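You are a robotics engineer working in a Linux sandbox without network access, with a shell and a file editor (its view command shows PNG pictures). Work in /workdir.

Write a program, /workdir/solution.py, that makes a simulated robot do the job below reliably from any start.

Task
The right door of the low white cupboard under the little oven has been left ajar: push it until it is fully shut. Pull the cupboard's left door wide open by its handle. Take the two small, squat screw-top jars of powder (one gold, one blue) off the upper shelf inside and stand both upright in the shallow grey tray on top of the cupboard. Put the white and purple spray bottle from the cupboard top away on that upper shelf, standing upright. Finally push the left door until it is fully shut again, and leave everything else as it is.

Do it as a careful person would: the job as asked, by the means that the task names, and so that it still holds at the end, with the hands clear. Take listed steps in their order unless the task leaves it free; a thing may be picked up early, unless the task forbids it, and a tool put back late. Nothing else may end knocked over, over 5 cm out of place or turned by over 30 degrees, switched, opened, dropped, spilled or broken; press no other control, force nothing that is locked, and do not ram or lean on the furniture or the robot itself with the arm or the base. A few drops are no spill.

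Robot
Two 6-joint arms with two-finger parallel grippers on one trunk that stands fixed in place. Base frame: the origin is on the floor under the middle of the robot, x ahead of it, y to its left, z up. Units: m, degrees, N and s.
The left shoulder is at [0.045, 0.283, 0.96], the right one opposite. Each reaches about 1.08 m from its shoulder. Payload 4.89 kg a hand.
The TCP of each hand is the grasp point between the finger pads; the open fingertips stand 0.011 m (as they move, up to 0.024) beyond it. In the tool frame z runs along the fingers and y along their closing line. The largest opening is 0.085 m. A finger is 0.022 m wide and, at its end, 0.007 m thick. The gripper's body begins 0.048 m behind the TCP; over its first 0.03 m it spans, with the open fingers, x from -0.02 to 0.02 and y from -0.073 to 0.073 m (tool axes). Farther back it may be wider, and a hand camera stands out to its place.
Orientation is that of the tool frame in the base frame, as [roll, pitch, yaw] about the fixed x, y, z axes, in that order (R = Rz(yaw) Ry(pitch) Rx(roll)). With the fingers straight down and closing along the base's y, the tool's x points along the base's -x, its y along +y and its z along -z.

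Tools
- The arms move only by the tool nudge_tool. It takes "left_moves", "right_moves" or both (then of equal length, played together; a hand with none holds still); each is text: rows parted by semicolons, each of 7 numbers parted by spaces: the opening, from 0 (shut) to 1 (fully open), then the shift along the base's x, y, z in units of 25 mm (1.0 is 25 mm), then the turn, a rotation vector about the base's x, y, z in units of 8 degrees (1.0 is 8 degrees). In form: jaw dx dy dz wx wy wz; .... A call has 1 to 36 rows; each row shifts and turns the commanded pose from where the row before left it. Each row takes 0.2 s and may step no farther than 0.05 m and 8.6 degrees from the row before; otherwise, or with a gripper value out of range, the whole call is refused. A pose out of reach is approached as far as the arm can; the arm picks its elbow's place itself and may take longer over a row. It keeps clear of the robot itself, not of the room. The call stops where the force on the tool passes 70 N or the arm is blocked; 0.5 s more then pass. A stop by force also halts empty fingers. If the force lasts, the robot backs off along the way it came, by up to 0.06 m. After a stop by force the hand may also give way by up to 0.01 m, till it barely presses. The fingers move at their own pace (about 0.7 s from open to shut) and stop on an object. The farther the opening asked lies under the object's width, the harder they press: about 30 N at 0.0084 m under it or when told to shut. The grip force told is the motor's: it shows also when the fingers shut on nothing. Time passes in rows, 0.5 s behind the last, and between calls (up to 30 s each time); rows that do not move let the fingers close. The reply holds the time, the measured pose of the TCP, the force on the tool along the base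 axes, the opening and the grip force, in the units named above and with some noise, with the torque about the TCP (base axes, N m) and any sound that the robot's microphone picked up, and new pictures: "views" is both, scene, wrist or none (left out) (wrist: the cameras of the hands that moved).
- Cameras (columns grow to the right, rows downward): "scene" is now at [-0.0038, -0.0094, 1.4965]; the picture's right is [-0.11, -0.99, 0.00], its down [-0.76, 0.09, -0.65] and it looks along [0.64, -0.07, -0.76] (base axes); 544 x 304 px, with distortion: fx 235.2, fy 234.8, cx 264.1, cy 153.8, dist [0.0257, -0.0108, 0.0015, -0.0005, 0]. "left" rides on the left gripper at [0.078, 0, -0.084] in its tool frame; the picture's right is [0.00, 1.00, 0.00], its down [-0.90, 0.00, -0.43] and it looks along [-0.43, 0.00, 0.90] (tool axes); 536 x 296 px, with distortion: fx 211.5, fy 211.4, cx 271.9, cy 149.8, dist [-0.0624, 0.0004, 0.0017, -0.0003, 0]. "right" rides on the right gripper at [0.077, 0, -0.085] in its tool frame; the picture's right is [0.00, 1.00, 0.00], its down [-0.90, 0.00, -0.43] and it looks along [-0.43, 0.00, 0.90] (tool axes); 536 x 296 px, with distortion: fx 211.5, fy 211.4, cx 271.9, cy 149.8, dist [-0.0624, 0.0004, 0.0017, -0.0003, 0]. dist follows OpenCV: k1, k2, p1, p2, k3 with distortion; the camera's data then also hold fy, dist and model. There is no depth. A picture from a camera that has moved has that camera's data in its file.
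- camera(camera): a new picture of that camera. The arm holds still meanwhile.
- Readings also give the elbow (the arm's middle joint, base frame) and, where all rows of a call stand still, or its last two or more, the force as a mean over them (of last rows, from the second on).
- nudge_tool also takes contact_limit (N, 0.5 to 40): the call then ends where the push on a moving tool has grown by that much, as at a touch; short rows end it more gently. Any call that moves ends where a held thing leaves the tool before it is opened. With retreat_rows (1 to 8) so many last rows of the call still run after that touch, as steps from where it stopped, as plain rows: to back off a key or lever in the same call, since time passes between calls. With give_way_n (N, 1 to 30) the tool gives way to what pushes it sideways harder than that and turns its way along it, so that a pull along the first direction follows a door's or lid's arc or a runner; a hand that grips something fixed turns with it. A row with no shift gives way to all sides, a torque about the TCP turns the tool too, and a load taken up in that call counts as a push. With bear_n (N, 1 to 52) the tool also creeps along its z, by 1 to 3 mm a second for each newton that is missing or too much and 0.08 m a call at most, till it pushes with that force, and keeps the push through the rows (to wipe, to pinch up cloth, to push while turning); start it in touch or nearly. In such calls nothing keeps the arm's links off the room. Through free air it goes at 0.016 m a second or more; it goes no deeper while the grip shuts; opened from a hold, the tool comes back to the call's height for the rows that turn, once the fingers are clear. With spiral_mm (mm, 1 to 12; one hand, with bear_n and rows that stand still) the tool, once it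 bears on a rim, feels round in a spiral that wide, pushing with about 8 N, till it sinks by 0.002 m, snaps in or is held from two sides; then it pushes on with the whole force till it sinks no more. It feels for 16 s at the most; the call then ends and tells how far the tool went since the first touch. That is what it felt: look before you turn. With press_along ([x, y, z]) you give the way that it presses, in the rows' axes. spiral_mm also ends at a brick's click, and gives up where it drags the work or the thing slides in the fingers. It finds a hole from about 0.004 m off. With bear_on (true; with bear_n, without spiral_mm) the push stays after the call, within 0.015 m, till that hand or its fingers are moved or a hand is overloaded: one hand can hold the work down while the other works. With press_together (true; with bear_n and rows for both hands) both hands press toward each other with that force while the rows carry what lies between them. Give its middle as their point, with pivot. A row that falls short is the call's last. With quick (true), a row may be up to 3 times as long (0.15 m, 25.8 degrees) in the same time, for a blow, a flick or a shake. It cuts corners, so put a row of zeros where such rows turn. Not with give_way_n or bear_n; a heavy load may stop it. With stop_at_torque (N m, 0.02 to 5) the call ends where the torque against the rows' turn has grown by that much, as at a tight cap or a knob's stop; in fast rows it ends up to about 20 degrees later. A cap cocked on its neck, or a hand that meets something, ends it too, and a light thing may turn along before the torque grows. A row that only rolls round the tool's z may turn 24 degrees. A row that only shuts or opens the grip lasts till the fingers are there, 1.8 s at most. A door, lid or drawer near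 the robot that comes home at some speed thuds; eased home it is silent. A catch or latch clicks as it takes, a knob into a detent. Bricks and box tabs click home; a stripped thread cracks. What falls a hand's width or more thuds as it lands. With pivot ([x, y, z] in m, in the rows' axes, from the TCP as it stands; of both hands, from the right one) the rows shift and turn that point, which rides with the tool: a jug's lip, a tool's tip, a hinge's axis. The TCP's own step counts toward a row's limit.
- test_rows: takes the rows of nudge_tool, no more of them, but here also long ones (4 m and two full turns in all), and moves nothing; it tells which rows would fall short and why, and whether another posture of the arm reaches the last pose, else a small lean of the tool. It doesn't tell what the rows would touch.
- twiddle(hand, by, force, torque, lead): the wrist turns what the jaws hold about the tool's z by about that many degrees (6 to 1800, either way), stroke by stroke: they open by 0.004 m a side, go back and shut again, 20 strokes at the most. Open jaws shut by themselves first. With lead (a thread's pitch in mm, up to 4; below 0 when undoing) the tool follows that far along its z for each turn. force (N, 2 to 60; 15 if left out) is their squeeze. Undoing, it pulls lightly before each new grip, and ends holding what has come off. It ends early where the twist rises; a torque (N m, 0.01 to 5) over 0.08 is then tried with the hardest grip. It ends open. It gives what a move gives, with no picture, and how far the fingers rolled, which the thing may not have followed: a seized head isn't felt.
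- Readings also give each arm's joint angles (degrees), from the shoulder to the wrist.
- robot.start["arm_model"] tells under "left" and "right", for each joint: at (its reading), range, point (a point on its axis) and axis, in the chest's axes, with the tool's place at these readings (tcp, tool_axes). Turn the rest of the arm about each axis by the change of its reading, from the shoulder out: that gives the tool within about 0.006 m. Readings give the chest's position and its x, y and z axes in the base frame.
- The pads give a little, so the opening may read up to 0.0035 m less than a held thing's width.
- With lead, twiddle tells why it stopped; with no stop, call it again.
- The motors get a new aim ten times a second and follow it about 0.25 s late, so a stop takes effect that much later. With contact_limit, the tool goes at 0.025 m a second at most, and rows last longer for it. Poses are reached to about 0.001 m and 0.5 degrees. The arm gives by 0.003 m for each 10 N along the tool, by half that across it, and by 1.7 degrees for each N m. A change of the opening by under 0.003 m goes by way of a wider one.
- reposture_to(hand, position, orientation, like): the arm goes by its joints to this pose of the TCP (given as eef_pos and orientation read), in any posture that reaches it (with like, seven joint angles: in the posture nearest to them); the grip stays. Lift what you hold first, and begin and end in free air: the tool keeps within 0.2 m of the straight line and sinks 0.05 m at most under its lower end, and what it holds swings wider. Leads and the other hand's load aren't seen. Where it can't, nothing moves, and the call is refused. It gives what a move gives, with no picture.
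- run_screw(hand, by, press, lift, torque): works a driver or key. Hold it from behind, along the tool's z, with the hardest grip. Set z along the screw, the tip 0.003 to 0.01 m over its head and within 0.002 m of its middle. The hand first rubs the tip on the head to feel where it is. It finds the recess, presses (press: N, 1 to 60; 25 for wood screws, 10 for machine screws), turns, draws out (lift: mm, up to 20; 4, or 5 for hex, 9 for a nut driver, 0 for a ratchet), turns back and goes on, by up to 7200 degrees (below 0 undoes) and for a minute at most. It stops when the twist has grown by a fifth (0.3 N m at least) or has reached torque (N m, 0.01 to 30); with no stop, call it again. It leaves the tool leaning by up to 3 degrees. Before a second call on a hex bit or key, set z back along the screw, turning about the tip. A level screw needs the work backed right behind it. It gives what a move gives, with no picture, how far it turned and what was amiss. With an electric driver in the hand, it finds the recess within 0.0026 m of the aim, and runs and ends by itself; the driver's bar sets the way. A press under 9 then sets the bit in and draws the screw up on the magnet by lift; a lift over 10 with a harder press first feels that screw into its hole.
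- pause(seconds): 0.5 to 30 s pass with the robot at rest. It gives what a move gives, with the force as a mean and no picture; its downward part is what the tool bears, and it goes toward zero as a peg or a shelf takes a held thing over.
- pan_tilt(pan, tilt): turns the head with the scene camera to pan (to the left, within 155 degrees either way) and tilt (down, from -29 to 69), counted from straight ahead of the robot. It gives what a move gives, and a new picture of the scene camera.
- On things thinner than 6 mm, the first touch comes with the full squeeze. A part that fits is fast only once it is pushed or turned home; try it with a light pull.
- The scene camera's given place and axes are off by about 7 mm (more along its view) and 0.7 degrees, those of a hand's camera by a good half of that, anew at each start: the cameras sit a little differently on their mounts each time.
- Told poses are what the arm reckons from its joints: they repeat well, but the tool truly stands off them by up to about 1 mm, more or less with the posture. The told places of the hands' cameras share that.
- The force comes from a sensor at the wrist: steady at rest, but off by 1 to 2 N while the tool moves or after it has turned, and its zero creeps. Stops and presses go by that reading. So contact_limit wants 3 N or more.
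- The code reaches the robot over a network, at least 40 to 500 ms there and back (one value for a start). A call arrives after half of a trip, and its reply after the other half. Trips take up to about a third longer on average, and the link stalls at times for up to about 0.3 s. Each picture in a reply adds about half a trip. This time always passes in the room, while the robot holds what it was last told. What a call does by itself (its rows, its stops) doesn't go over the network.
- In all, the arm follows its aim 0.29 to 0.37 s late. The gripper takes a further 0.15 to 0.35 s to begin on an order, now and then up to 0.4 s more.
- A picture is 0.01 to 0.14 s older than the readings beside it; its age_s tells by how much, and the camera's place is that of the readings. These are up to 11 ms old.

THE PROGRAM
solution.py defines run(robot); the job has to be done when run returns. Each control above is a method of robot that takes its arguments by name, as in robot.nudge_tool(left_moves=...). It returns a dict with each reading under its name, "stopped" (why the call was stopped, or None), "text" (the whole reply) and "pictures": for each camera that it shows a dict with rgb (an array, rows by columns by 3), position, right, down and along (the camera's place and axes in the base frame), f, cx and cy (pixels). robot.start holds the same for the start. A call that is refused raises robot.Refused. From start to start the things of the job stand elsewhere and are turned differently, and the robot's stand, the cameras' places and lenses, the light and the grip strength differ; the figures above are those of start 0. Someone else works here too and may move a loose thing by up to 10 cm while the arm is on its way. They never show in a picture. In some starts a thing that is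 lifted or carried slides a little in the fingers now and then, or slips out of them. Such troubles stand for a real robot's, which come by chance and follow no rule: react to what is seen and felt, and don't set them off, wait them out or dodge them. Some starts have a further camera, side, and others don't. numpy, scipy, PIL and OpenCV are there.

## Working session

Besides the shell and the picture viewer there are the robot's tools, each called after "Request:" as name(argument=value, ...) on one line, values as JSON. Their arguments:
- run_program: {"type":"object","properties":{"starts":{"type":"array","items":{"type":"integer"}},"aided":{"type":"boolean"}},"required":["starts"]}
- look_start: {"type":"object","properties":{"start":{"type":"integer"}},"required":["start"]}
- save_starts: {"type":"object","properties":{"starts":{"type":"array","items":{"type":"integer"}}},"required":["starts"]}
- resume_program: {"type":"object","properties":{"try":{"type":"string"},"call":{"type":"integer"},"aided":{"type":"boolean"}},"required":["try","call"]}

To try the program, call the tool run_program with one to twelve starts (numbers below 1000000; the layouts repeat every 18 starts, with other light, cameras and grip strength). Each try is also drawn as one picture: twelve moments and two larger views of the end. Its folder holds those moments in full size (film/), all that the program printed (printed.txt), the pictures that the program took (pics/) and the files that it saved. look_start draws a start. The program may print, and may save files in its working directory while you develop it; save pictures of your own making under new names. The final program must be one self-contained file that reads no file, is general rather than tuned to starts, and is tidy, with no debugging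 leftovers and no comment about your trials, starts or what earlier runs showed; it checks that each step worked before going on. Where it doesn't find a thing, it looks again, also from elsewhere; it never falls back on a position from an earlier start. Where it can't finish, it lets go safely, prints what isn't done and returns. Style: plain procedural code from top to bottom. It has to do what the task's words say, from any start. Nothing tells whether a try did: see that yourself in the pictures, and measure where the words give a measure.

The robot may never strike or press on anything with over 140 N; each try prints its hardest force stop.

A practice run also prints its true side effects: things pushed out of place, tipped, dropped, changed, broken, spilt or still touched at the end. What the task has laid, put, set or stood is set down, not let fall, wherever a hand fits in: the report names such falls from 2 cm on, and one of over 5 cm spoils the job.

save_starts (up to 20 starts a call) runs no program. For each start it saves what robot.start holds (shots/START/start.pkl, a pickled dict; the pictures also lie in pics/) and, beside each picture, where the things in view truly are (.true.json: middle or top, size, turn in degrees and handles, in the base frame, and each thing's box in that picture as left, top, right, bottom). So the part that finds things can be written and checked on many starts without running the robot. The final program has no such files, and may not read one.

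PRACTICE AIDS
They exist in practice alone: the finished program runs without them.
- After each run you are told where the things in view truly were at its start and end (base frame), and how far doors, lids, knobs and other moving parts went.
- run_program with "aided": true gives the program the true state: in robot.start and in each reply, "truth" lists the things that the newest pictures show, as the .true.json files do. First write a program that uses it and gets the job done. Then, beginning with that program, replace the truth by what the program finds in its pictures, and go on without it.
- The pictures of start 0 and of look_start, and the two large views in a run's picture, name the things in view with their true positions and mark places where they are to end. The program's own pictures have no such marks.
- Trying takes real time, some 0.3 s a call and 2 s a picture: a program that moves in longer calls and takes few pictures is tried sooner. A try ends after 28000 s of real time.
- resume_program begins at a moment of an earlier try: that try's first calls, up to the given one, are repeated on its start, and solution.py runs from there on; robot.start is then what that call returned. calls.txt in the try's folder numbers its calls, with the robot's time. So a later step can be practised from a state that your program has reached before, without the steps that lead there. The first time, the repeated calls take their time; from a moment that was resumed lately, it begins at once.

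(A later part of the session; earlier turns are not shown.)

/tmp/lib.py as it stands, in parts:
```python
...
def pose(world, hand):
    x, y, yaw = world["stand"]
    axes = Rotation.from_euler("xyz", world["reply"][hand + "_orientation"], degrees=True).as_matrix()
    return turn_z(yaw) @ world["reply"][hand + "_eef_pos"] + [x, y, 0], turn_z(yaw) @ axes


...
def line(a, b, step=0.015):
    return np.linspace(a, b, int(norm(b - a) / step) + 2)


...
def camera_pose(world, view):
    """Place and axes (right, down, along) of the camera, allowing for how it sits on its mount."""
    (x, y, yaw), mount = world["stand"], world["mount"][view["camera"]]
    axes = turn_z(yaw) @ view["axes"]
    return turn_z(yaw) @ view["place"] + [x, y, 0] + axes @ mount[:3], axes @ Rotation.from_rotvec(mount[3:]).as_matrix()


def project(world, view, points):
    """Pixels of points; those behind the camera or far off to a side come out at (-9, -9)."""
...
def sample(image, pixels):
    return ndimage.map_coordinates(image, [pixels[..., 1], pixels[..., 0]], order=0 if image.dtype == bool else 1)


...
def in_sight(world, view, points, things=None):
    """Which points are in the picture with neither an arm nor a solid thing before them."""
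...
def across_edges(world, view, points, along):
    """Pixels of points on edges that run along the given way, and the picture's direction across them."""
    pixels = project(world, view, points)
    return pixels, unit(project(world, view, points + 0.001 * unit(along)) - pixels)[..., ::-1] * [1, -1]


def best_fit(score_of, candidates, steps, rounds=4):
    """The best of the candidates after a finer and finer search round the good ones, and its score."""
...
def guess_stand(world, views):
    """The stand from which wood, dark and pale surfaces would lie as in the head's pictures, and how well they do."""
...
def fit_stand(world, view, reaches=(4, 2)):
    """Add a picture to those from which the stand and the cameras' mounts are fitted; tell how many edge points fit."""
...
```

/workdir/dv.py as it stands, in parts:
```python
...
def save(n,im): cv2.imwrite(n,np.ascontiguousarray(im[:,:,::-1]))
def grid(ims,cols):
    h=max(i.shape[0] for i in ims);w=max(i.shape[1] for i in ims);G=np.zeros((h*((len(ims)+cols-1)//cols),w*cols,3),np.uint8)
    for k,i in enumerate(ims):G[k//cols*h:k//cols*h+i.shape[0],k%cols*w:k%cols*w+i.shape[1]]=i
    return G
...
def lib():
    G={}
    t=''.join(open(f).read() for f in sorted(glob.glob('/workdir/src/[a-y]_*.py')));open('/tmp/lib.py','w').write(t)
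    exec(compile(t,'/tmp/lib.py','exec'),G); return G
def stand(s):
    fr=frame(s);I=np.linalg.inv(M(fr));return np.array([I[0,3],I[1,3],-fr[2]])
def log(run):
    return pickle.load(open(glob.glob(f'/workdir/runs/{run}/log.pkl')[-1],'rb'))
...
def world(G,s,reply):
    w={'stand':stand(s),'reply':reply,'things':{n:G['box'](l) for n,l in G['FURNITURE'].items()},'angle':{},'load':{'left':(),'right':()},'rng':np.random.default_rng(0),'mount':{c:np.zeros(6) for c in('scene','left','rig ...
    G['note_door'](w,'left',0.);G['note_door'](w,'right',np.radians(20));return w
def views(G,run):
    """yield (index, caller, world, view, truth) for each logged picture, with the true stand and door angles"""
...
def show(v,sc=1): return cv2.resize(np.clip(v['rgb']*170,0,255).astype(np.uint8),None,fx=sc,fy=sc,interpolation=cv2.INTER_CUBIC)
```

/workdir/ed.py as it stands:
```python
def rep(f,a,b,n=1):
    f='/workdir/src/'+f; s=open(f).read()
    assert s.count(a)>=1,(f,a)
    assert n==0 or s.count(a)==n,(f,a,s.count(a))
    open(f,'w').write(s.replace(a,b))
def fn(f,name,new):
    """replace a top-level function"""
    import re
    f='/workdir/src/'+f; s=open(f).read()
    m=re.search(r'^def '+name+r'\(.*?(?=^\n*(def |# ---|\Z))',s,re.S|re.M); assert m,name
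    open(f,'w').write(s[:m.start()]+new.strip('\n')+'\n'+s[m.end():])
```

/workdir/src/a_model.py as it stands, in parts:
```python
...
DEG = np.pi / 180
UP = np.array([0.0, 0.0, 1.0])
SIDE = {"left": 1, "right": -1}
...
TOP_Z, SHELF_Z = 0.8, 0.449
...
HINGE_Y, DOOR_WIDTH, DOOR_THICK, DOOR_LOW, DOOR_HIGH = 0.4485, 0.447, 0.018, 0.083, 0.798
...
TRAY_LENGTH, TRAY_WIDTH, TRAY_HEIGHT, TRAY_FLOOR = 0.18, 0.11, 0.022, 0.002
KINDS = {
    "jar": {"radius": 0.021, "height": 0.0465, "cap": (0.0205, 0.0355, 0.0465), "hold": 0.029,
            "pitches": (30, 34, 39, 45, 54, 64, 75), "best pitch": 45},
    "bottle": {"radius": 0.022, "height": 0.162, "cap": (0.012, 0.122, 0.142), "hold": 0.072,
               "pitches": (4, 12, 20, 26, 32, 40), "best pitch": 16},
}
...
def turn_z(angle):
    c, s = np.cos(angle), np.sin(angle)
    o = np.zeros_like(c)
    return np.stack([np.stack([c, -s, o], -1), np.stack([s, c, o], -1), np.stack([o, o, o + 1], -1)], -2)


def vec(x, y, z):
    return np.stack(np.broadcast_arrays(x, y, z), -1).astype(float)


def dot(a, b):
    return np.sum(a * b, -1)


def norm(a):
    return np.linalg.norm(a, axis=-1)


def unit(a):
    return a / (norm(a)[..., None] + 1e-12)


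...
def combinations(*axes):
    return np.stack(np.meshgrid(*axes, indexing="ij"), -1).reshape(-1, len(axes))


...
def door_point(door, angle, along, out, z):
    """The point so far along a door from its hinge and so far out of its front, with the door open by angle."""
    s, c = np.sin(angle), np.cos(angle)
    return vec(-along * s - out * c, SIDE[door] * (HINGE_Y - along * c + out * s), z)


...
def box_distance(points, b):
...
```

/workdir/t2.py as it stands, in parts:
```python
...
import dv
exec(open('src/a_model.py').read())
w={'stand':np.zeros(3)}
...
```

View /workdir/v/a.png

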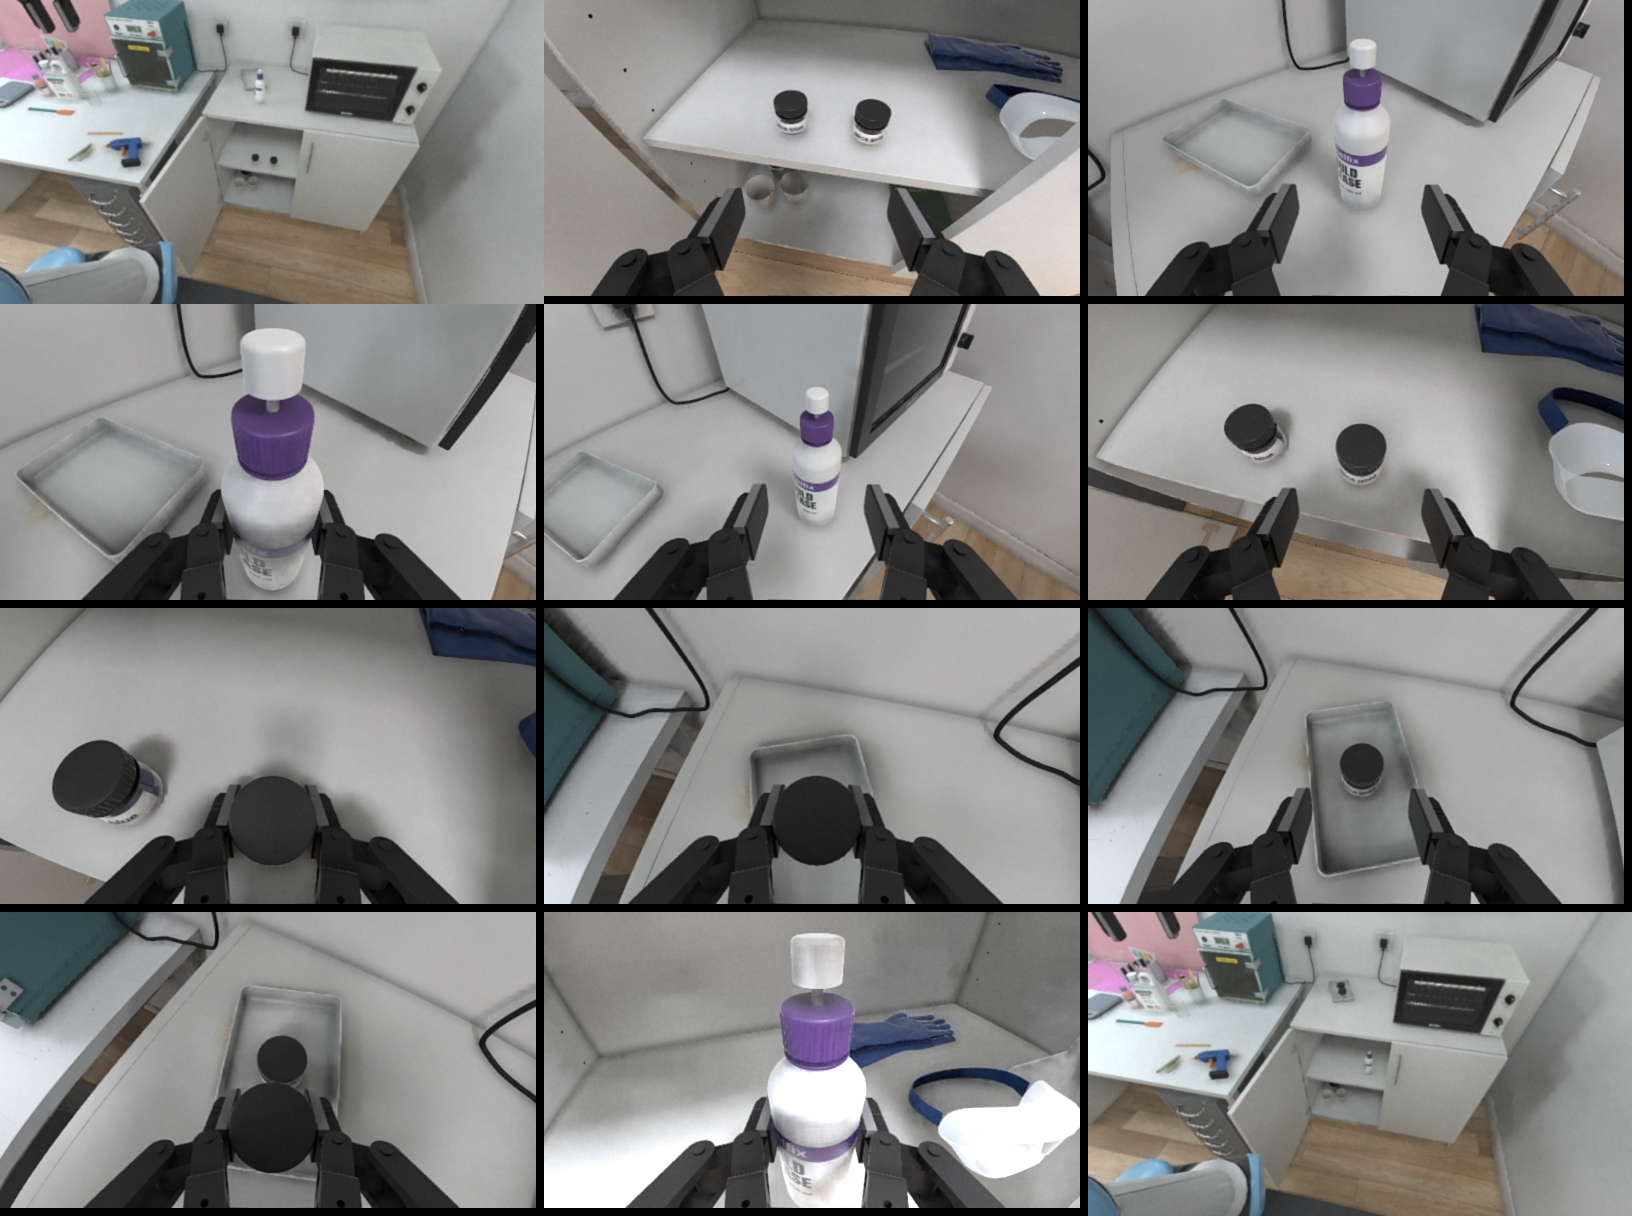

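```bash
cd /workdir && cat > src/c_seeing.py <<'E'


# ---------------------------------------------------------------- finding things in pictures

def door_angle(world, view, door):
    """The angle at which a door's outline fits the picture best, and how well."""
    grey = np.log(view["rgb"][..., 1:].mean(2))
    slopes = [ndimage.gaussian_filter(grey, 0.7, order=order) for order in ((0, 1), (1, 0))]
    solid = {name: thing for name, thing in world["things"].items() if name != door + " door"}

    def score_of(angles):
        total = 0
        for start, end in [((0.1, 0, DOOR_HIGH), (0.44, 0, DOOR_HIGH)), ((0.1, 0, DOOR_LOW), (0.44, 0, DOOR_LOW)),
                           ((DOOR_WIDTH, 0, 0.1), (DOOR_WIDTH, 0, 0.78))]:
            along, out, z = np.linspace(start, end, 30).T
            for face in (0, -DOOR_THICK):
                points = door_point(door, angles, along, out + face, z)
                pixels, across = across_edges(world, view, points, points[:, -1:] - points[:, :1])
                slope = np.stack([sample(image, pixels) for image in slopes], -1)
                edge = np.clip(abs(dot(slope, across)) - 2 * abs(dot(slope[..., ::-1] * [1, -1], across)), 0, None)
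                total += np.where(in_sight(world, view, points, solid), edge / (edge + 0.02), 0.1).mean(1) / 6
        return total

    angle, score = best_fit(score_of, np.arange(0, 110, 0.25)[:, None] * DEG, [0.25 * DEG], 1)
    return max(angle[0], 0.0), score


def outline_contrast(view, image, inner, outer, seen):
    """How much higher an image is just inside outlines than just outside, summed, and how much of them shows."""
    seen = seen & sample(view["free"], inner) & sample(view["free"], outer)
    return np.stack([(np.tanh(sample(image, inner) - sample(image, outer)) * seen).mean(-1), seen.mean(-1)])


def tray_scores(world, views, trays):
    """How well the tray, darker than the top round it, fits the pictures in each pose (x, y, yaw)."""
    sides = np.repeat(turn_z(np.arange(4) * np.pi / 2)[..., 0], [7, 11, 7, 11], 0)
    spread = np.tile(np.r_[np.linspace(-0.042, 0.042, 7), np.linspace(-0.076, 0.076, 11)], 2)
    rim = sides * [TRAY_LENGTH / 2, TRAY_WIDTH / 2, 0] + np.cross(UP, sides) * spread[:, None]
    turn = np.swapaxes(turn_z(trays[:, 2]), 1, 2)
    rim, outward = rim @ turn + vec(trays[:, :1], trays[:, 1:2], TOP_Z), sides @ turn
    total = 0
    for view in views:
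        place = camera_pose(world, view)[0]
        points = rim + np.where(dot(place - rim, outward) > 0, 0.003, TRAY_HEIGHT)[..., None] * UP
        pixels, across = across_edges(world, view, points, np.cross(outward, UP))
        seen = in_sight(world, view, points, {"oven": world["things"]["oven"]})
        shade, wide = -7 * np.log(view["rgb"][..., 0]), 0.007 * view["lens"][0, 0] / norm(place - points)[..., None]
        for reach in (1.2 + 0.2 * wide, 1.2 + wide):
            total += outline_contrast(view, shade, pixels - reach * across, pixels + reach * across, seen)
    return total[0] / (total[1] + 0.4)


def cap_scores(world, views, kind, feet, axes):
    """How well a jar's black lid or the bottle's purple collar fits the pictures, for each foot and axis."""
    radius, low, high = KINDS[kind]["cap"]
    centres = feet + (low + high) / 2 * axes
    round_cap = np.r_[np.linspace(100, 260, 9), np.linspace(-80, 80, 7), 88, -88][:, None] * DEG
    along_cap = np.r_[[1] * 9, [-1] * 7, 0, 0][:, None] * (high - low) / 2
    solid = {name: thing for name, thing in world["things"].items() if not name.startswith("loose")}
    total = 0
    for view in views:
        red, green, blue = np.log(view["rgb"] + 0.05).transpose(2, 0, 1)
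        image = 2 * np.minimum(1.5 * (red - green), blue - green) if kind == "bottle" else -np.max([red, green, blue], 0)
        to_camera = camera_pose(world, view)[0] - centres
        side = unit(np.cross(axes, to_camera))[:, None]
        near_end = (axes * np.sign(dot(axes, to_camera))[:, None])[:, None]
        outline = radius * (side * np.sin(round_cap) + np.cross(side, axes[:, None]) * np.cos(round_cap))
        middle = project(world, view, centres)[:, None]
        spokes = project(world, view, centres[:, None] + outline + near_end * along_cap) - middle
        seen = in_sight(world, view, centres, solid)[:, None]
        for share in (0.1, 0.4):
            reach = share * spokes + unit(spokes)
            total += outline_contrast(view, image, middle + spokes - reach, middle + spokes + reach, seen)
    return total[0] / (total[1] + 0.3)


def spot_tray(world, views):
    """The tray's pose on the cupboard top that fits the pictures best, and how well."""
    steps = (0.012, 0.012, 10 * DEG)
    poses = combinations(np.arange(0.04, 0.45, steps[0]), np.arange(0.04, 0.44, steps[1]), np.arange(0, np.pi, steps[2]))
    return best_fit(lambda trays: tray_scores(world, views, trays), poses, steps)


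def spot_item(world, views, kind, area):
    """The place in an area (x0, x1, y0, y1, z) where a standing jar or bottle fits the pictures best, and how well."""
    def score_of(places):
        feet = vec(*places.T, area[4])
        taken = np.any([norm(feet - item["foot"]) < 0.03 for item in world["items"]], 0)
        return cap_scores(world, views, kind, feet, UP + 0 * feet) - taken

    places = combinations(np.arange(area[0], area[1], 0.005), np.arange(area[2], area[3], 0.005))
    place, score = best_fit(score_of, places, (0.005, 0.005))
    return {"kind": kind, "foot": np.r_[place, area[4]], "axis": UP}, score
E
cat > t6.py <<'E'
from dv import *
import dv,time,sys
G=lib();globals().update(G)
for run in sys.argv[1:]:
    s=int(run.split('start')[1]);st=dv.stand(s)
    for i,nm,w,v,T in views(G,run):
        if i==0: continue
        o=f"{run[4:]} {i} {v['camera']} {nm.split('<')[-1]}"
        R=lambda c:turn_z(w['stand'][2])@c+[w['stand'][0],w['stand'][1],0]
        if not w['views']:
            w['stand']=guess_stand(w,[v])[0];o+=f" n{fit_stand(w,v,(10,6,4,2))} {((w['stand']-st)*1e3).round(1)}"
        elif len(w['views'])<4 and i<25:
            o+=f" n{fit_stand(w,v,(10,5,2))} {((w['stand']-st)*1e3).round(1)} at cupboard {((R(turn_z(-st[2])@[-st[0],.2-st[1],0])-[0,.2,0])*1e3).round(1)[:2]}"
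        if v['camera']=='scene':
            for d in SIDE: a,sc=door_angle(w,v,d);o+=f" {d[0]}door {(a-w['angle'][d])/DEG:.1f}/{sc:.2f}"
        t=T['drying tray'];c=R(t['centre'])
        if in_sight(w,v,c+[[.04,0,0],[0,0,0],[.08,0,0]]).any():
            p,sc=spot_tray(w,[v]);o+=f" tray {((p[:2]-c[:2])*1e3).round()} {(p[2]/DEG-t['yaw']-st[2]/DEG+90)%180-90:.0f}/{sc:.2f}"
        for n,k in(('mould release spray','bottle'),('jar of gold mica','jar'),('jar of blue mica','jar')):
            if n not in T: continue
            c=R(T[n]['centre']);z=T[n]['foot_top_z'][0];c[2]=z+KINDS[k]['cap'][2]
            if min(abs(z-.801),abs(z-.449))<.005 and in_sight(w,v,c[None])[0]:
                it,sc=spot_item(w,[v],k,(c[0]-.04,c[0]+.04,c[1]-.04,c[1]+.04,z));o+=f" {k} {((it['foot']-c)[:2]*1e3).round()}/{sc:.2f}"
        print(o)
E
time python3 t6.py 005_start1 004_start2
```

```text
start1 3 scene rest n231 [-12.6  -6.2  15.4] ldoor 1.1/0.67 rdoor 0.6/0.70 tray [ 8. -9.] 10/0.54 bottle [  6. -11.]/0.39
start1 6 left close_look n107 [-1.9 -1.   3.7] at cupboard [-2.7  1.9] tray [-0. -9.] 1/0.56 bottle [-1. -2.]/0.44
start1 10 right close_look n141 [-2.5 -0.4  1.2] at cupboard [-2.8  0.6] tray [ 1. -5.] 6/0.49 bottle [-3. -1.]/0.44
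start1 18 scene rest n310 [-2.4 -0.3  1.1] at cupboard [-2.7  0.6] ldoor 0.4/0.48 rdoor 1.0/0.57 tray [-6. -3.] 10/0.53 bottle [-4. -5.]/0.36
start1 34 scene rest ldoor -93.9/0.67 rdoor 1.0/0.58 tray [-6. -3.] 10/0.55 bottle [-2. -3.]/0.35 jar [ 1. -1.]/0.69 jar [ 1. -2.]/0.68
start1 38 left close_look jar [-6.  0.]/0.72 jar [-6. -3.]/0.72
start1 44 left take tray [ -47. -263.] 26/0.63 bottle [-4.  3.]/0.50
start1 47 left take tray [-3. -4.] 2/0.56 bottle [-7.  7.]/0.45
start1 49 left take tray [  -0. -213.] -50/0.61
start1 51 left put_down tray [-4. -9.] 0/0.58
start1 56 left put_down tray [-4. -2.] 4/0.54 bottle [-3.  4.]/0.47
start1 60 scene rest ldoor -93.9/0.68 rdoor 1.0/0.59 tray [-2. -3.] 3/0.61 bottle [-2. -3.]/0.36 jar [ 1. -2.]/0.69 jar [ 1. -2.]/0.68
start1 63 left take jar [-0. -2.]/0.69 jar [-3. -5.]/0.70
start1 66 left take jar [ 1. -0.]/0.53 jar [-1. -7.]/0.71
start1 68 left take jar [ 1. -5.]/0.64
start1 71 left put_down tray [-3. -7.] 0/0.60
start1 76 left put_down tray [-2. -6.] 0/0.66 jar [ 0. -1.]/0.62
start1 78 scene rest ldoor -93.7/0.67 rdoor 1.0/0.59 tray [-3. -5.] 2/0.69 bottle [-2. -3.]/0.35 jar [-1. -4.]/0.61 jar [ 1. -2.]/0.69
start1 82 left take jar [ 1. -2.]/0.65
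start1 85 left take jar [ 0. -1.]/0.47
start1 87 left take
start1 90 left put_down tray [ 6. -3.] 0/0.62 jar [ 1. -1.]/0.57
start1 95 left put_down tray [-1. -6.] 0/0.67 jar [-0. -2.]/0.63 jar [ 2. -1.]/0.55
start1 97 scene rest ldoor -93.9/0.67 rdoor 1.0/0.59 tray [-3. -5.] 2/0.71 bottle [-2. -3.]/0.36 jar [-3. -5.]/0.56 jar [-3. -3.]/0.50
start1 102 left take tray [-4. -0.] -0/0.69 bottle [-5.  5.]/0.48 jar [-2. -2.]/0.54 jar [-9. -3.]/0.48
start1 105 left take bottle [-5.  4.]/0.45
start1 107 left take tray [ -6. -10.] 0/0.57 jar [-6. -4.]/0.50
start1 109 left put_down
start1 114 left put_down bottle [-5.  0.]/0.56
start1 118 scene rest ldoor -93.9/0.68 rdoor 1.0/0.60 tray [-3. -5.] 2/0.72 bottle [-3. -2.]/0.29 jar [-2. -4.]/0.55 jar [-2. -3.]/0.50
start1 131 scene rest ldoor 0.8/0.49 rdoor 0.8/0.57 tray [-3. -5.] 2/0.72 jar [-2. -4.]/0.55 jar [-5. -3.]/0.50
start2 3 scene rest n166 [-3.1  5.3 -5.3] ldoor 2.0/0.68 rdoor 0.6/0.72 tray [-6.  0.] -5/0.53 bottle [ 4. -1.]/0.18
start2 6 left close_look n133 [-1.2 -0.1 -0.4] at cupboard [-1.1 -0.5] tray [-4.  6.] -0/0.55 bottle [-3. -2.]/0.46
start2 14 scene rest n215 [-1.5  1.  -1.2] at cupboard [-1.3 -0.2] ldoor 2.1/0.45 rdoor 1.6/0.37 tray [-6. -0.] -4/0.53 bottle [-0. -2.]/0.18
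start2 34 scene rest ldoor -93.9/0.73 rdoor 1.7/0.56 tray [-5. -2.] -5/0.54 bottle [2. 1.]/0.16
real	0m23.200s
user	0m23.229s
sys	0m1.376s
```

```bash
cd /workdir && cat > t7.py <<'E'
from dv import *
import dv,time,sys
G=lib();globals().update(G)
ims=[]
def crop(w,v,curves,n=400):
    U=[project(w,v,c) for c in curves];A=np.vstack(U);m=(A.max(0)+A.min(0))/2;sc=n/(1.3*(A.max(0)-A.min(0)).max())
    im=cv2.warpAffine(show(v),np.c_[np.eye(2)*sc,n/2-m*sc],(n,n),flags=cv2.INTER_CUBIC)
    for u in A: cv2.circle(im,tuple(np.round((u-m)*sc+n/2).astype(int)),1,(255,0,0),-1)
    return im
ring=lambda c,r,z:vec(c[0]+r*np.cos(np.arange(0,6.28,.3)),c[1]+r*np.sin(np.arange(0,6.28,.3)),z)
if __name__=='__main__':
  for run in ['005_start1']:
    for i,nm,w,v,T in views(G,run):
        if i==0: continue
        R=lambda c:turn_z(w['stand'][2])@c+[w['stand'][0],w['stand'][1],0]
        if i<25: fit_stand(w,v,(10,5,2))
        if i in(6,10,44,76):
            t=T['drying tray'];c=R(t['centre']);K=np.array([[1,1,0],[1,-1,0],[-1,-1,0],[-1,1,0],[1,1,0]])*[.09,.055,0]@turn_z(t['yaw']*DEG+w['stand'][2]).T+c
            ims.append(crop(w,v,[line(a,b,.01)+[0,0,z] for a,b in zip(K,K[1:]) for z in(-.011,.011)]))
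        if i in(6,44,47,56):
            t=T['mould release spray'];c=R(t['centre']);print(t.get('size'),t['foot_top_z']);ims.append(crop(w,v,[ring(c,.012,.8+z) for z in(.122,.142)]+[ring(c,.008,.961)]))
        if i in(38,63,66,34):
            t=T['jar of blue mica'] if 'jar of blue mica' in T else None
            if t: c=R(t['centre']);ims.append(crop(w,v,[ring(c,.0205,.449+z) for z in(0,.0355,.0465)]))
  save('v/a.png',grid(ims,4))
E
python3 t7.py
```

```text
[0.044, 0.044, 0.14] [0.8, 0.94]
[0.044, 0.044, 0.14] [0.8, 0.94]
[0.044, 0.044, 0.14] [0.8, 0.94]
[0.044, 0.044, 0.14] [0.8, 0.94]
```

View /workdir/v/a.png

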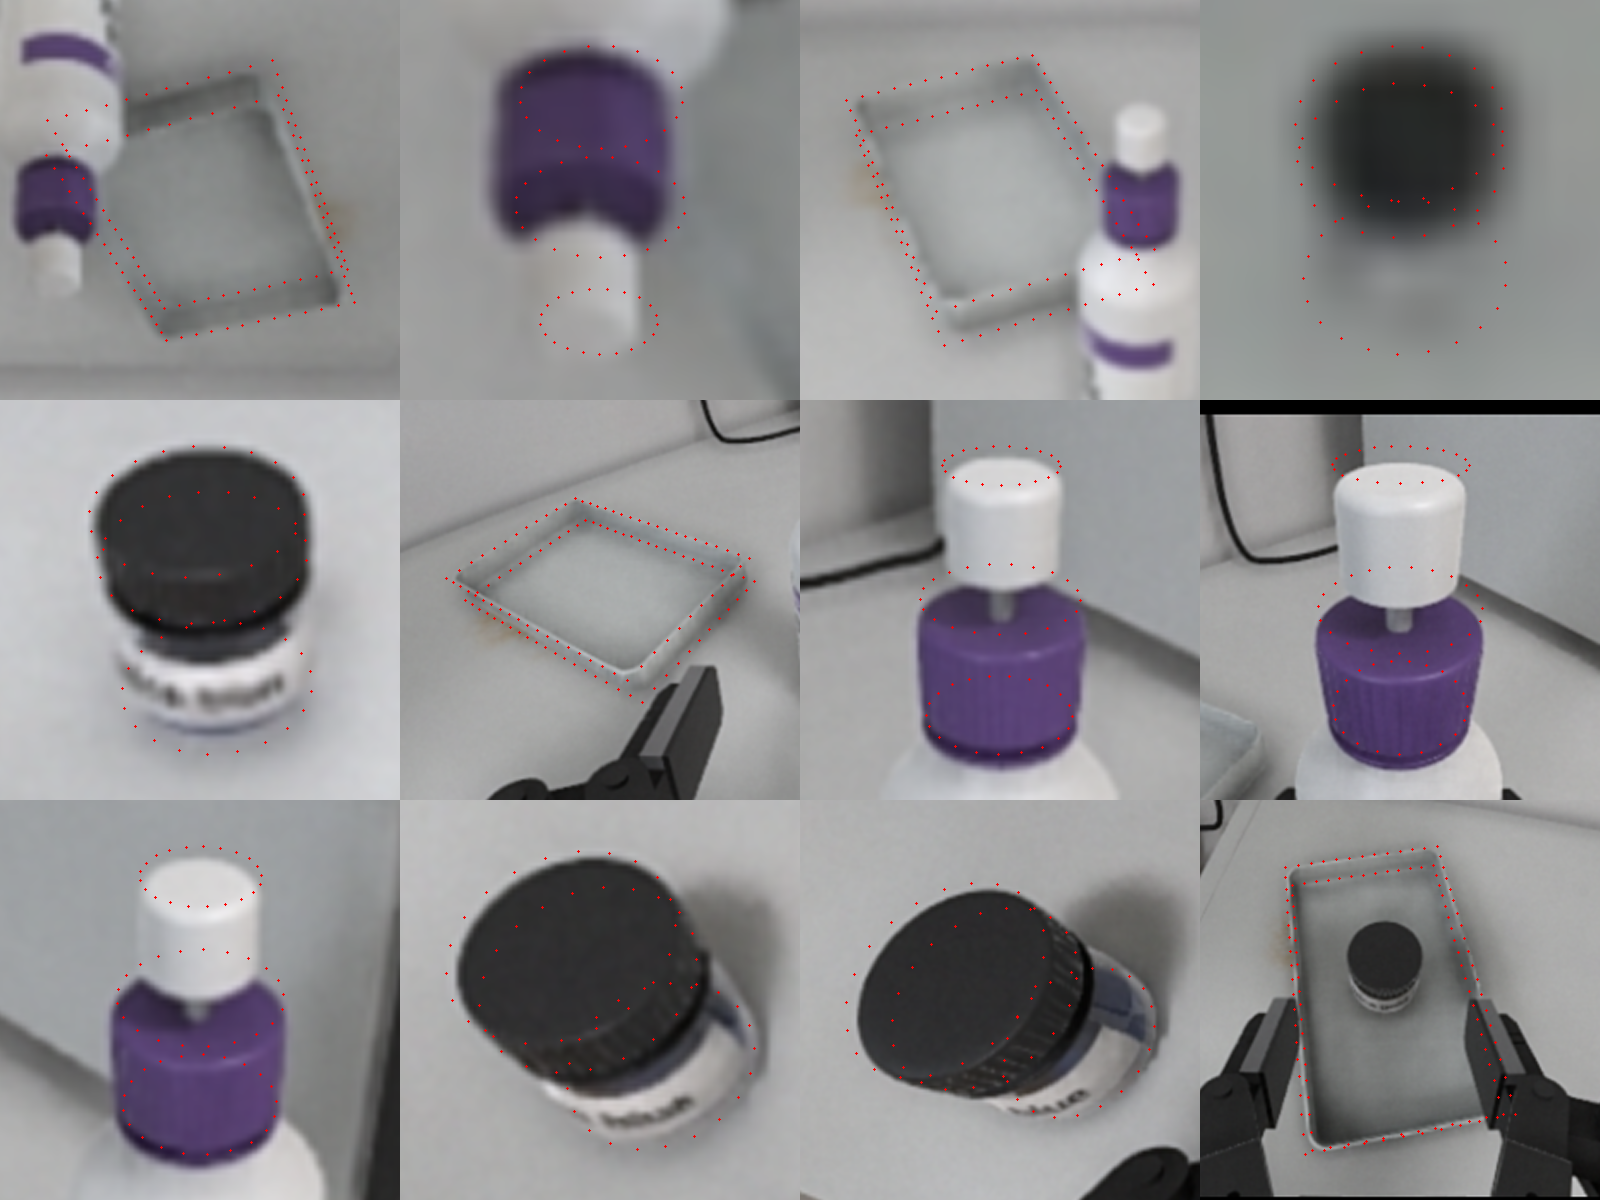

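```bash
cd /workdir && python3 - <<'E'
from ed import *
rep('a_model.py','(0.0205, 0.0355, 0.0465)','(0.0202, 0.0305, 0.046)')
rep('a_model.py','(0.012, 0.122, 0.142)','(0.0123, 0.12, 0.139)')
fn('c_seeing.py','tray_scores','''
def tray_scores(world, views, trays):
    """How well the tray, darker than the top round it and with a pale rim, fits the pictures in each pose."""
    sides = np.repeat(turn_z(np.arange(4) * np.pi / 2)[..., 0], [7, 11, 7, 11], 0)
    spread = np.tile(np.r_[np.linspace(-0.042, 0.042, 7), np.linspace(-0.076, 0.076, 11)], 2)
    rim = sides * [TRAY_LENGTH / 2 - 0.001, TRAY_WIDTH / 2 - 0.001, 0] + np.cross(UP, sides) * spread[:, None]
    turn = np.swapaxes(turn_z(trays[:, 2]), 1, 2)
    rim, outward = rim @ turn + vec(trays[:, :1], trays[:, 1:2], TOP_Z + TRAY_HEIGHT - 0.001), sides @ turn
    oven = world["things"]["oven"]
    total = 0
    for view in views:
        place, shade = camera_pose(world, view)[0], -6 * np.log(view["rgb"][..., 0])
        near = dot(place - rim, outward - 0.2 * UP) > 0
        points = rim - np.where(near[..., None], 0.003 * outward + 0.02 * UP, 0.001 * outward)
        pixels, across = across_edges(world, view, points, np.cross(outward, UP))
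        seen = in_sight(world, view, points, {"oven": oven}) & (sample(view["rgb"][..., 0], pixels - 3 * across) > 0.35)
        wide = 0.001 * view["lens"][0, 0] / norm(place - points)[..., None]
        for reach in (1.2 + wide, 1.2 + 7 * wide):
            total += outline_contrast(view, shade, pixels - reach * across, pixels + reach * across, seen)
        ridge = project(world, view, rim)
        total += outline_contrast(view, shade, ridge + (1.2 + 2 * wide) * across * (2 * near[..., None] - 1), ridge, seen)
    return total[0] / (total[1] + 0.6) - (box_distance(rim, oven).min(1) < -0.01) - (rim[..., 0].max(1) > 0.51)
''')
rep('c_seeing.py','np.arange(0, 110, 0.25)','np.arange(7, 110, 0.25)')
rep('c_seeing.py','max(angle[0], 0.0), score','angle[0], score')
E
cat > t6.py <<'E'
from dv import *
import dv,time,sys
from collections import defaultdict
G=lib();globals().update(G)
S=defaultdict(list)
for run in sys.argv[1:]:
    s=int(run.split('start')[1]);st=dv.stand(s)
    for i,nm,w,v,T in views(G,run):
        if i==0: continue
        id_=f"{s}:{i}";cam='head' if v['camera']=='scene' else 'hand'
        R=lambda c:turn_z(w['stand'][2])@c+[w['stand'][0],w['stand'][1],0]
        if not w['views']:
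            w['stand']=guess_stand(w,[v])[0];fit_stand(w,v,(10,6,4,2))
        elif len(w['views'])<4 and i<25: fit_stand(w,v,(10,5,2))
        if i<25: S['stand%d'%len(w['views'])].append((norm(R(turn_z(-st[2])@[-st[0],.2-st[1],0])-[0,.2,0])*1e3,0,id_))
        if v['camera']=='scene':
            for d in SIDE: a,sc=door_angle(w,v,d);S['door open' if w['angle'][d] else 'door shut'].append((abs(a-w['angle'][d])/DEG,sc,id_))
        t=T['drying tray'];c=R(t['centre'])
        p,sc=spot_tray(w,[v]);e=norm(p[:2]-c[:2])*1e3;vis=in_sight(w,v,c+[[.04,0,0],[0,0,0],[.08,0,0]]).any()
        S[f'tray {cam}' if vis or e<15 else 'tray unseen'].append((e,sc,id_))
        if vis: S[f'trayyaw {cam}'].append((abs((p[2]/DEG-t['yaw']-st[2]/DEG+90)%180-90),sc,id_))
        w['items']=[]
        for n,k in(('mould release spray','bottle'),('jar of gold mica','jar'),('jar of blue mica','jar')):
            if n not in T: continue
            c=R(T[n]['centre']);z=T[n]['foot_top_z'][0];c[2]=z+KINDS[k]['cap'][2]
            if min(abs(z-.801),abs(z-.449))<.005 and in_sight(w,v,c[None])[0]:
                it,sc=spot_item(w,[v],k,(c[0]-.03,c[0]+.03,c[1]-.03,c[1]+.03,z));S[f'{k} {cam}'].append((norm((it['foot']-c)[:2])*1e3,sc,id_));w['items'].append(it)
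        for k in KINDS:
            for a in((.0,.45,0,.45,.8),(.03,.4,0,.42,.449)): 
                it,sc=spot_item(w,[v],k,a);S[f'false {k} {cam} {a[4]}'].append((sc*100,sc,id_))
for k,a in sorted(S.items()):
    e=np.array([x[:2] for x in a]);print(k,len(a),'err',np.percentile(e[:,0],[50,90,100]).round(1),'score',np.percentile(e[:,1],[0,10,50,100]).round(2),[(x[2],round(x[0])) for x in sorted(a)[::-1][:4]])
E
time python3 t6.py 005_start1 004_start2 005_start12 005_start16 005_start3
```

```text
bottle hand 24 err [1.6 3.7 5.7] score [0.42 0.43 0.47 0.57] [('3:6', 6), ('3:10', 5), ('12:6', 4), ('1:6', 3)]
bottle head 26 err [ 3.5  9.7 14.6] score [0.16 0.23 0.36 0.4 ] [('1:3', 15), ('3:3', 13), ('2:3', 10), ('12:3', 9)]
door open 21 err [ 0.3  0.9 87.4] score [0.44 0.44 0.56 0.72] [('2:34', 87), ('3:34', 1), ('3:3', 1), ('2:3', 1)]
door shut 37 err [ 6.9  7.4 44.2] score [0.2  0.22 0.29 0.46] [('3:18', 44), ('3:34', 44), ('2:14', 9), ('1:18', 8)]
false bottle hand 0.449 71 err [ 0.  21.9 28.5] score [0.   0.   0.   0.28] [('12:73', 28), ('1:109', 28), ('16:111', 25), ('12:94', 24)]
false bottle hand 0.8 71 err [ 8.5 26.5 45. ] score [0.   0.   0.09 0.45] [('12:62', 45), ('12:80', 34), ('1:49', 34), ('16:53', 32)]
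false bottle head 0.449 29 err [ 3.2 16.9 17.5] score [0.   0.   0.03 0.18] [('16:98', 18), ('16:80', 17), ('16:62', 17), ('16:120', 17)]
false bottle head 0.8 29 err [11.  13.7 14.5] score [0.04 0.06 0.11 0.15] [('16:3', 15), ('16:39', 14), ('16:19', 14), ('16:98', 14)]
false jar hand 0.449 71 err [ 0.  30.9 35.3] score [0.   0.   0.   0.35] [('3:48', 35), ('12:87', 35), ('1:68', 33), ('12:53', 32)]
false jar hand 0.8 71 err [25.1 38.9 52.5] score [0.   0.   0.25 0.53] [('1:107', 53), ('16:51', 46), ('16:91', 45), ('1:6', 43)]
false jar head 0.449 29 err [31.7 63.  69.2] score [0.   0.   0.32 0.69] [('16:39', 69), ('12:43', 69), ('3:34', 65), ('2:34', 62)]
false jar head 0.8 29 err [34.8 37.1 39.9] score [0.32 0.33 0.35 0.4 ] [('3:18', 40), ('3:34', 40), ('3:3', 39), ('12:64', 37)]
jar hand 61 err [ 2.1  4.5 26.1] score [0.22 0.45 0.62 0.74] [('16:88', 26), ('16:70', 18), ('12:73', 18), ('12:55', 8)]
jar head 30 err [2.6 5.2 8.5] score [0.48 0.53 0.63 0.69] [('12:82', 8), ('12:116', 8), ('12:103', 8), ('1:97', 5)]
stand1 5 err [ 3.2 17.6 17.9] score [0. 0. 0. 0.] [('3:3', 18), ('1:3', 17), ('12:3', 3), ('2:3', 2)]
stand2 5 err [1.4 4.4 5.2] score [0. 0. 0. 0.] [('3:6', 5), ('1:6', 3), ('16:6', 1), ('2:6', 1)]
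stand3 5 err [1.3 3.6 4. ] score [0. 0. 0. 0.] [('3:10', 4), ('1:10', 3), ('2:14', 1), ('16:10', 1)]
stand4 4 err [1.9 3.8 4.3] score [0. 0. 0. 0.] [('3:18', 4), ('1:18', 3), ('16:19', 1), ('12:23', 1)]
tray hand 40 err [  5.2 162.6 328.6] score [0.33 0.44 0.53 0.7 ] [('1:10', 329), ('16:53', 267), ('16:51', 240), ('1:44', 234)]
tray head 29 err [  3.6  13.8 367.4] score [0.28 0.3  0.41 0.55] [('12:43', 367), ('3:3', 285), ('12:82', 15), ('12:103', 14)]
tray unseen 31 err [170.4 225.4 225.4] score [0. 0. 0. 0.] [('3:48', 225), ('3:46', 225), ('3:43', 225), ('3:37', 225)]
trayyaw hand 39 err [ 0.9 69.8 89. ] score [0.33 0.44 0.54 0.7 ] [('12:92', 89), ('16:106', 85), ('16:48', 79), ('16:55', 71)]
trayyaw head 29 err [ 1.1  4.1 78.5] score [0.28 0.3  0.41 0.55] [('12:43', 78), ('3:3', 9), ('2:34', 4), ('2:14', 4)]
real	1m52.120s
user	1m49.476s
sys	0m6.309s
```

```bash
cd /workdir && cat > t8.py <<'E'
from dv import *
import dv,time,sys
G=lib();globals().update(G)
ims=[]
want=sys.argv[1:]
for run in '005_start1 004_start2 005_start12 005_start16 005_start3'.split():
    s=int(run.split('start')[1])
    if not any(a.startswith(f'{s}:') for a in want): continue
    for i,nm,w,v,T in views(G,run):
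        if i==0: continue
        R=lambda c:turn_z(w['stand'][2])@c+[w['stand'][0],w['stand'][1],0]
        if i<25: fit_stand(w,v,(10,5,2))
        if f'{s}:{i}' in want:
            t=T['drying tray'];tr=np.r_[R(t['centre'])[:2],t['yaw']*DEG+w['stand'][2]];p,sc=spot_tray(w,[v]);im=show(v)
            p2,sc2=best_fit(lambda x:tray_scores(w,[v],x),tr[None],(.016,.016,.1))
            for q,col in((p,(255,0,0)),(p2,(0,160,0))):
                K=np.array([[1,1,0],[1,-1,0],[-1,-1,0],[-1,1,0],[1,1,0]])*[.09,.055,0]@turn_z(q[2]).T+[q[0],q[1],.822]
                for u in project(w,v,np.vstack([line(a,b,.012) for a,b in zip(K,K[1:])])): cv2.circle(im,tuple(u.round().astype(int)),1,col,-1)
            cv2.putText(im,f'{s}:{i} {sc:.2f} true {sc2:.2f}',(5,20),0,.6,(255,255,0),2);ims.append(im)
save('v/a.png',grid(ims,3))
E
python3 t8.py 1:10 16:53 16:51 1:44 12:43 3:3 12:92 16:106 16:48
```

```text
(no output)
```

View /workdir/v/a.png

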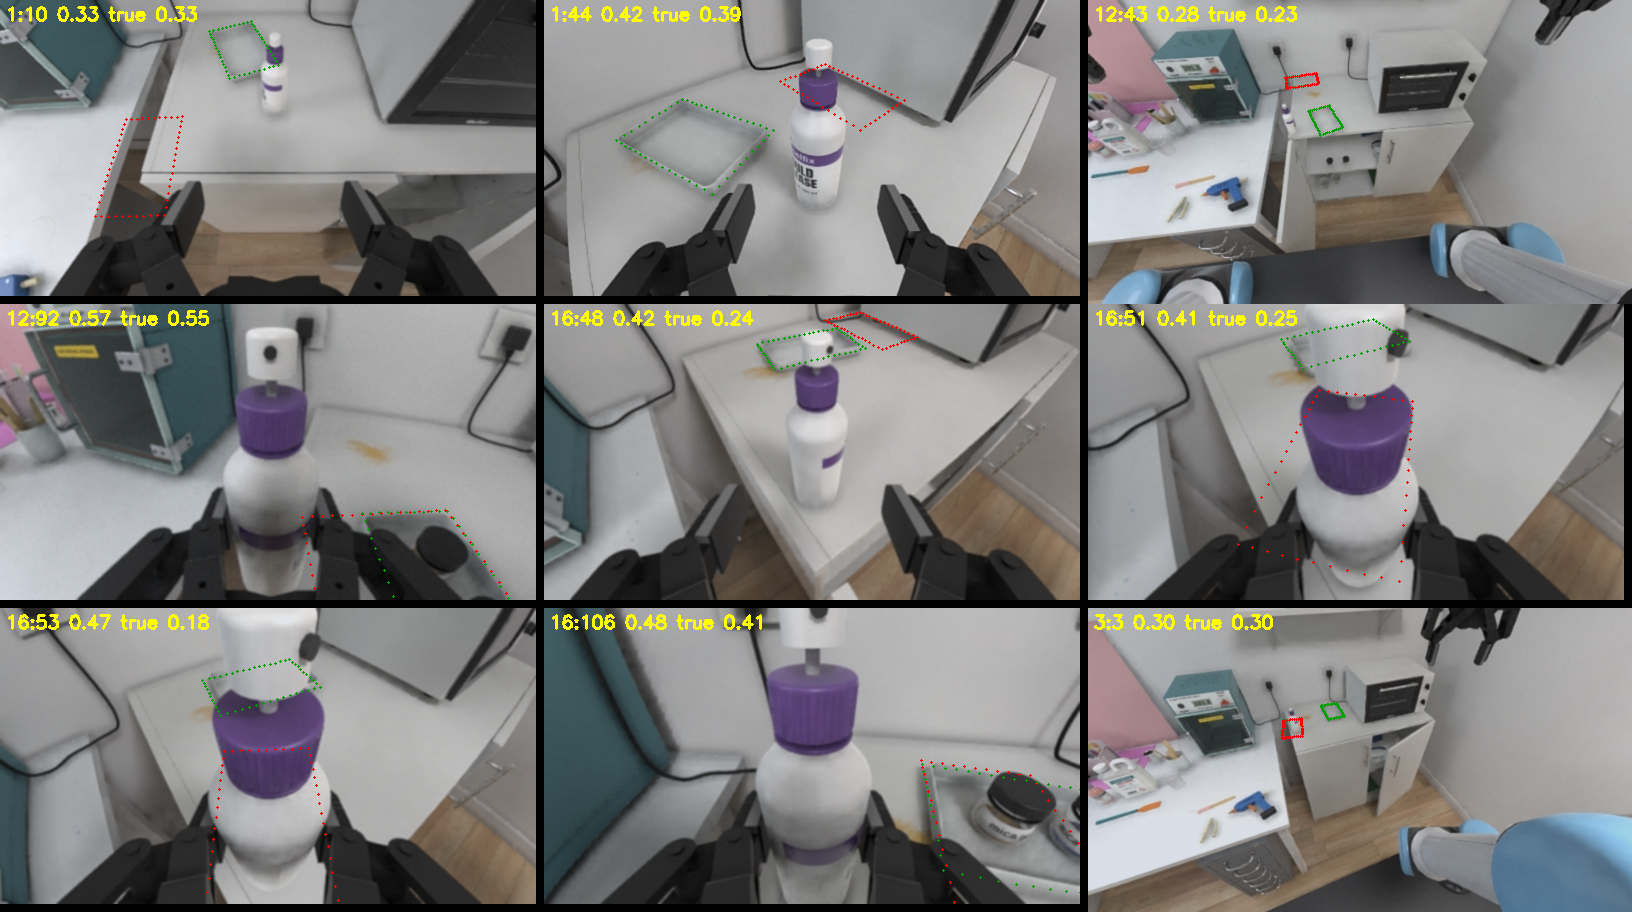

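```bash
cd /workdir && python3 - <<'E'
from ed import *
fn('c_seeing.py','outline_contrast','''
def contrast(view, image, inner, outer, seen):
    """How much higher an image is at the inner pixels than at the outer ones, and whether both show."""
    seen = seen & sample(view["free"], inner) & sample(view["free"], outer)
    return np.stack([np.tanh(sample(image, inner) - sample(image, outer)) * seen, seen])
''')
rep('c_seeing.py','total += outline_contrast(view, image, middle + spokes - reach, middle + spokes + reach, seen)','total += contrast(view, image, middle + spokes - reach, middle + spokes + reach, seen).mean(2)')
fn('c_seeing.py','tray_scores','''
def tray_scores(world, views, trays):
    """How well the tray, darker than the top round it and with a pale rim, fits the pictures in each pose."""
    side = np.repeat(np.eye(4), [7, 11, 7, 11], 0)
    outward = side @ turn_z(np.arange(4) * np.pi / 2)[..., 0]
    spread = np.tile(np.r_[np.linspace(-0.042, 0.042, 7), np.linspace(-0.076, 0.076, 11)], 2)
    rim = outward * [TRAY_LENGTH / 2 - 0.001, TRAY_WIDTH / 2 - 0.001, 0] + np.cross(UP, outward) * spread[:, None]
    turn = np.swapaxes(turn_z(trays[:, 2]), 1, 2)
    rim, outward = rim @ turn + vec(trays[:, :1], trays[:, 1:2], TOP_Z + TRAY_HEIGHT - 0.001), outward @ turn
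    solid = {"oven": world["things"]["oven"], **dict(enumerate(map(item_box, world["items"])))}
    total = 0
    for view in views:
        place, red = camera_pose(world, view)[0], view["rgb"][..., 0]
        near = dot(place - rim, outward - 0.2 * UP)[..., None] > 0
        points = rim - np.where(near, 0.003 * outward + 0.02 * UP, 0.001 * outward)
        pixels, across = across_edges(world, view, points, np.cross(outward, UP))
        ridge, seen = project(world, view, rim), in_sight(world, view, points, solid)
        behind = place + (points - place) * (TOP_Z - place[2]) / (points[..., 2:] - place[2])
        plain = (behind[..., 0] < 0.485) & (behind[..., 1] < 0.45) & (sample(red, pixels - 3 * across) > 0.3)
        mm = 0.001 * view["lens"][0, 0] / norm(place - points)[..., None]
        pairs = [(pixels - reach * across, pixels + reach * across) for reach in (1.2 + mm, 1.2 + 7 * mm)]
        for inner, outer in pairs + [(ridge + (1.2 + 2 * mm) * across * (2 * near - 1), ridge)]:
            total += (contrast(view, -6 * np.log(red), inner, outer, seen) * [plain, seen]) @ side
    fit = total[0].sum(1) / (total[1].sum(1) + 15)
    worst_side = ((total[0] + 5 * fit[:, None]) / (total[1] + 5)).min(1)
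    return 0.6 * fit + 0.4 * worst_side - (box_distance(rim, solid["oven"]).min(1) < -0.01)
''')
E
cat > t9.py <<'E'
from dv import *
import dv,time,sys
G=lib();globals().update(G)
steps = (0.012, 0.012, 10 * DEG)
poses = combinations(np.arange(0.04, 0.45, steps[0]), np.arange(0.04, 0.44, steps[1]), np.arange(0, np.pi, steps[2]))
def ev(w,vs,T):
    R=lambda c:turn_z(w['stand'][2])@c+[w['stand'][0],w['stand'][1],0]
    w['items']=[{'kind':k,'axis':UP,'foot':np.r_[R(T[n]['centre'])[:2],T[n]['foot_top_z'][0]]} for n,k in(('mould release spray','bottle'),('jar of gold mica','jar'),('jar of blue mica','jar')) if n in T]
    t=T['drying tray'];tr=np.r_[R(t['centre'])[:2],t['yaw']*DEG+w['stand'][2]];f=lambda x:tray_scores(w,vs,x)
    p,a=best_fit(f,tr[None],(.02,.02,.1));q,b=best_fit(f,poses[(norm(poses[:,:2]-p[:2])>.03)|(abs(np.sin(poses[:,2]-p[2]))>.5)],steps)
    return f"{norm(p[:2]-tr[:2])*1e3:.0f}mm {a*100:.0f}/{b*100:.0f}"+'!'*int(a<b+.03)
for run in sys.argv[1:]:
    vs=[];o=run
    for i,nm,w,v,T in views(G,run):
        if i==0: continue
        if i<25: fit_stand(w,v,(10,5,2))
        if i<12: vs.append(v)
        elif vs: o+=' survey '+', '.join(ev(w,x,T) for x in[[a] for a in vs]+[vs]);vs=[]
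        if 'put_down' in nm and camera_pose(w,v)[0][2]>.9 and 'jar of gold mica' in T and T['jar of gold mica']['centre'][2]>.8: o+=f' | {i}: '+ev(w,[v],T)
    print(o)
E
time python3 t9.py 005_start1 004_start2 005_start12 005_start16 005_start3
```

```text
005_start1 survey 4mm 52/25, 3mm 69/24, 3mm 51/14, 1mm 60/16 | 71: 1mm 66/47 | 76: 1mm 69/50 | 90: 2mm 61/43 | 95: 0mm 62/42
004_start2 survey 3mm 34/17, 5mm 42/17, 5mm 39/15
005_start12 survey 9mm 30/20, 3mm 48/23, 7mm 47/22, 7mm 43/17 | 62: 0mm 71/38 | 75: 1mm 65/49 | 80: 1mm 76/49
005_start16 survey 6mm 33/24, 5mm 54/17, 5mm 56/19, 6mm 50/17 | 78: 2mm 62/47 | 91: 8mm 63/45 | 96: 1mm 75/46
005_start3 survey 6mm 25/23!, 3mm 53/28, 2mm 48/24, 2mm 43/22
real	0m46.409s
user	0m57.303s
sys	0m2.634s
```

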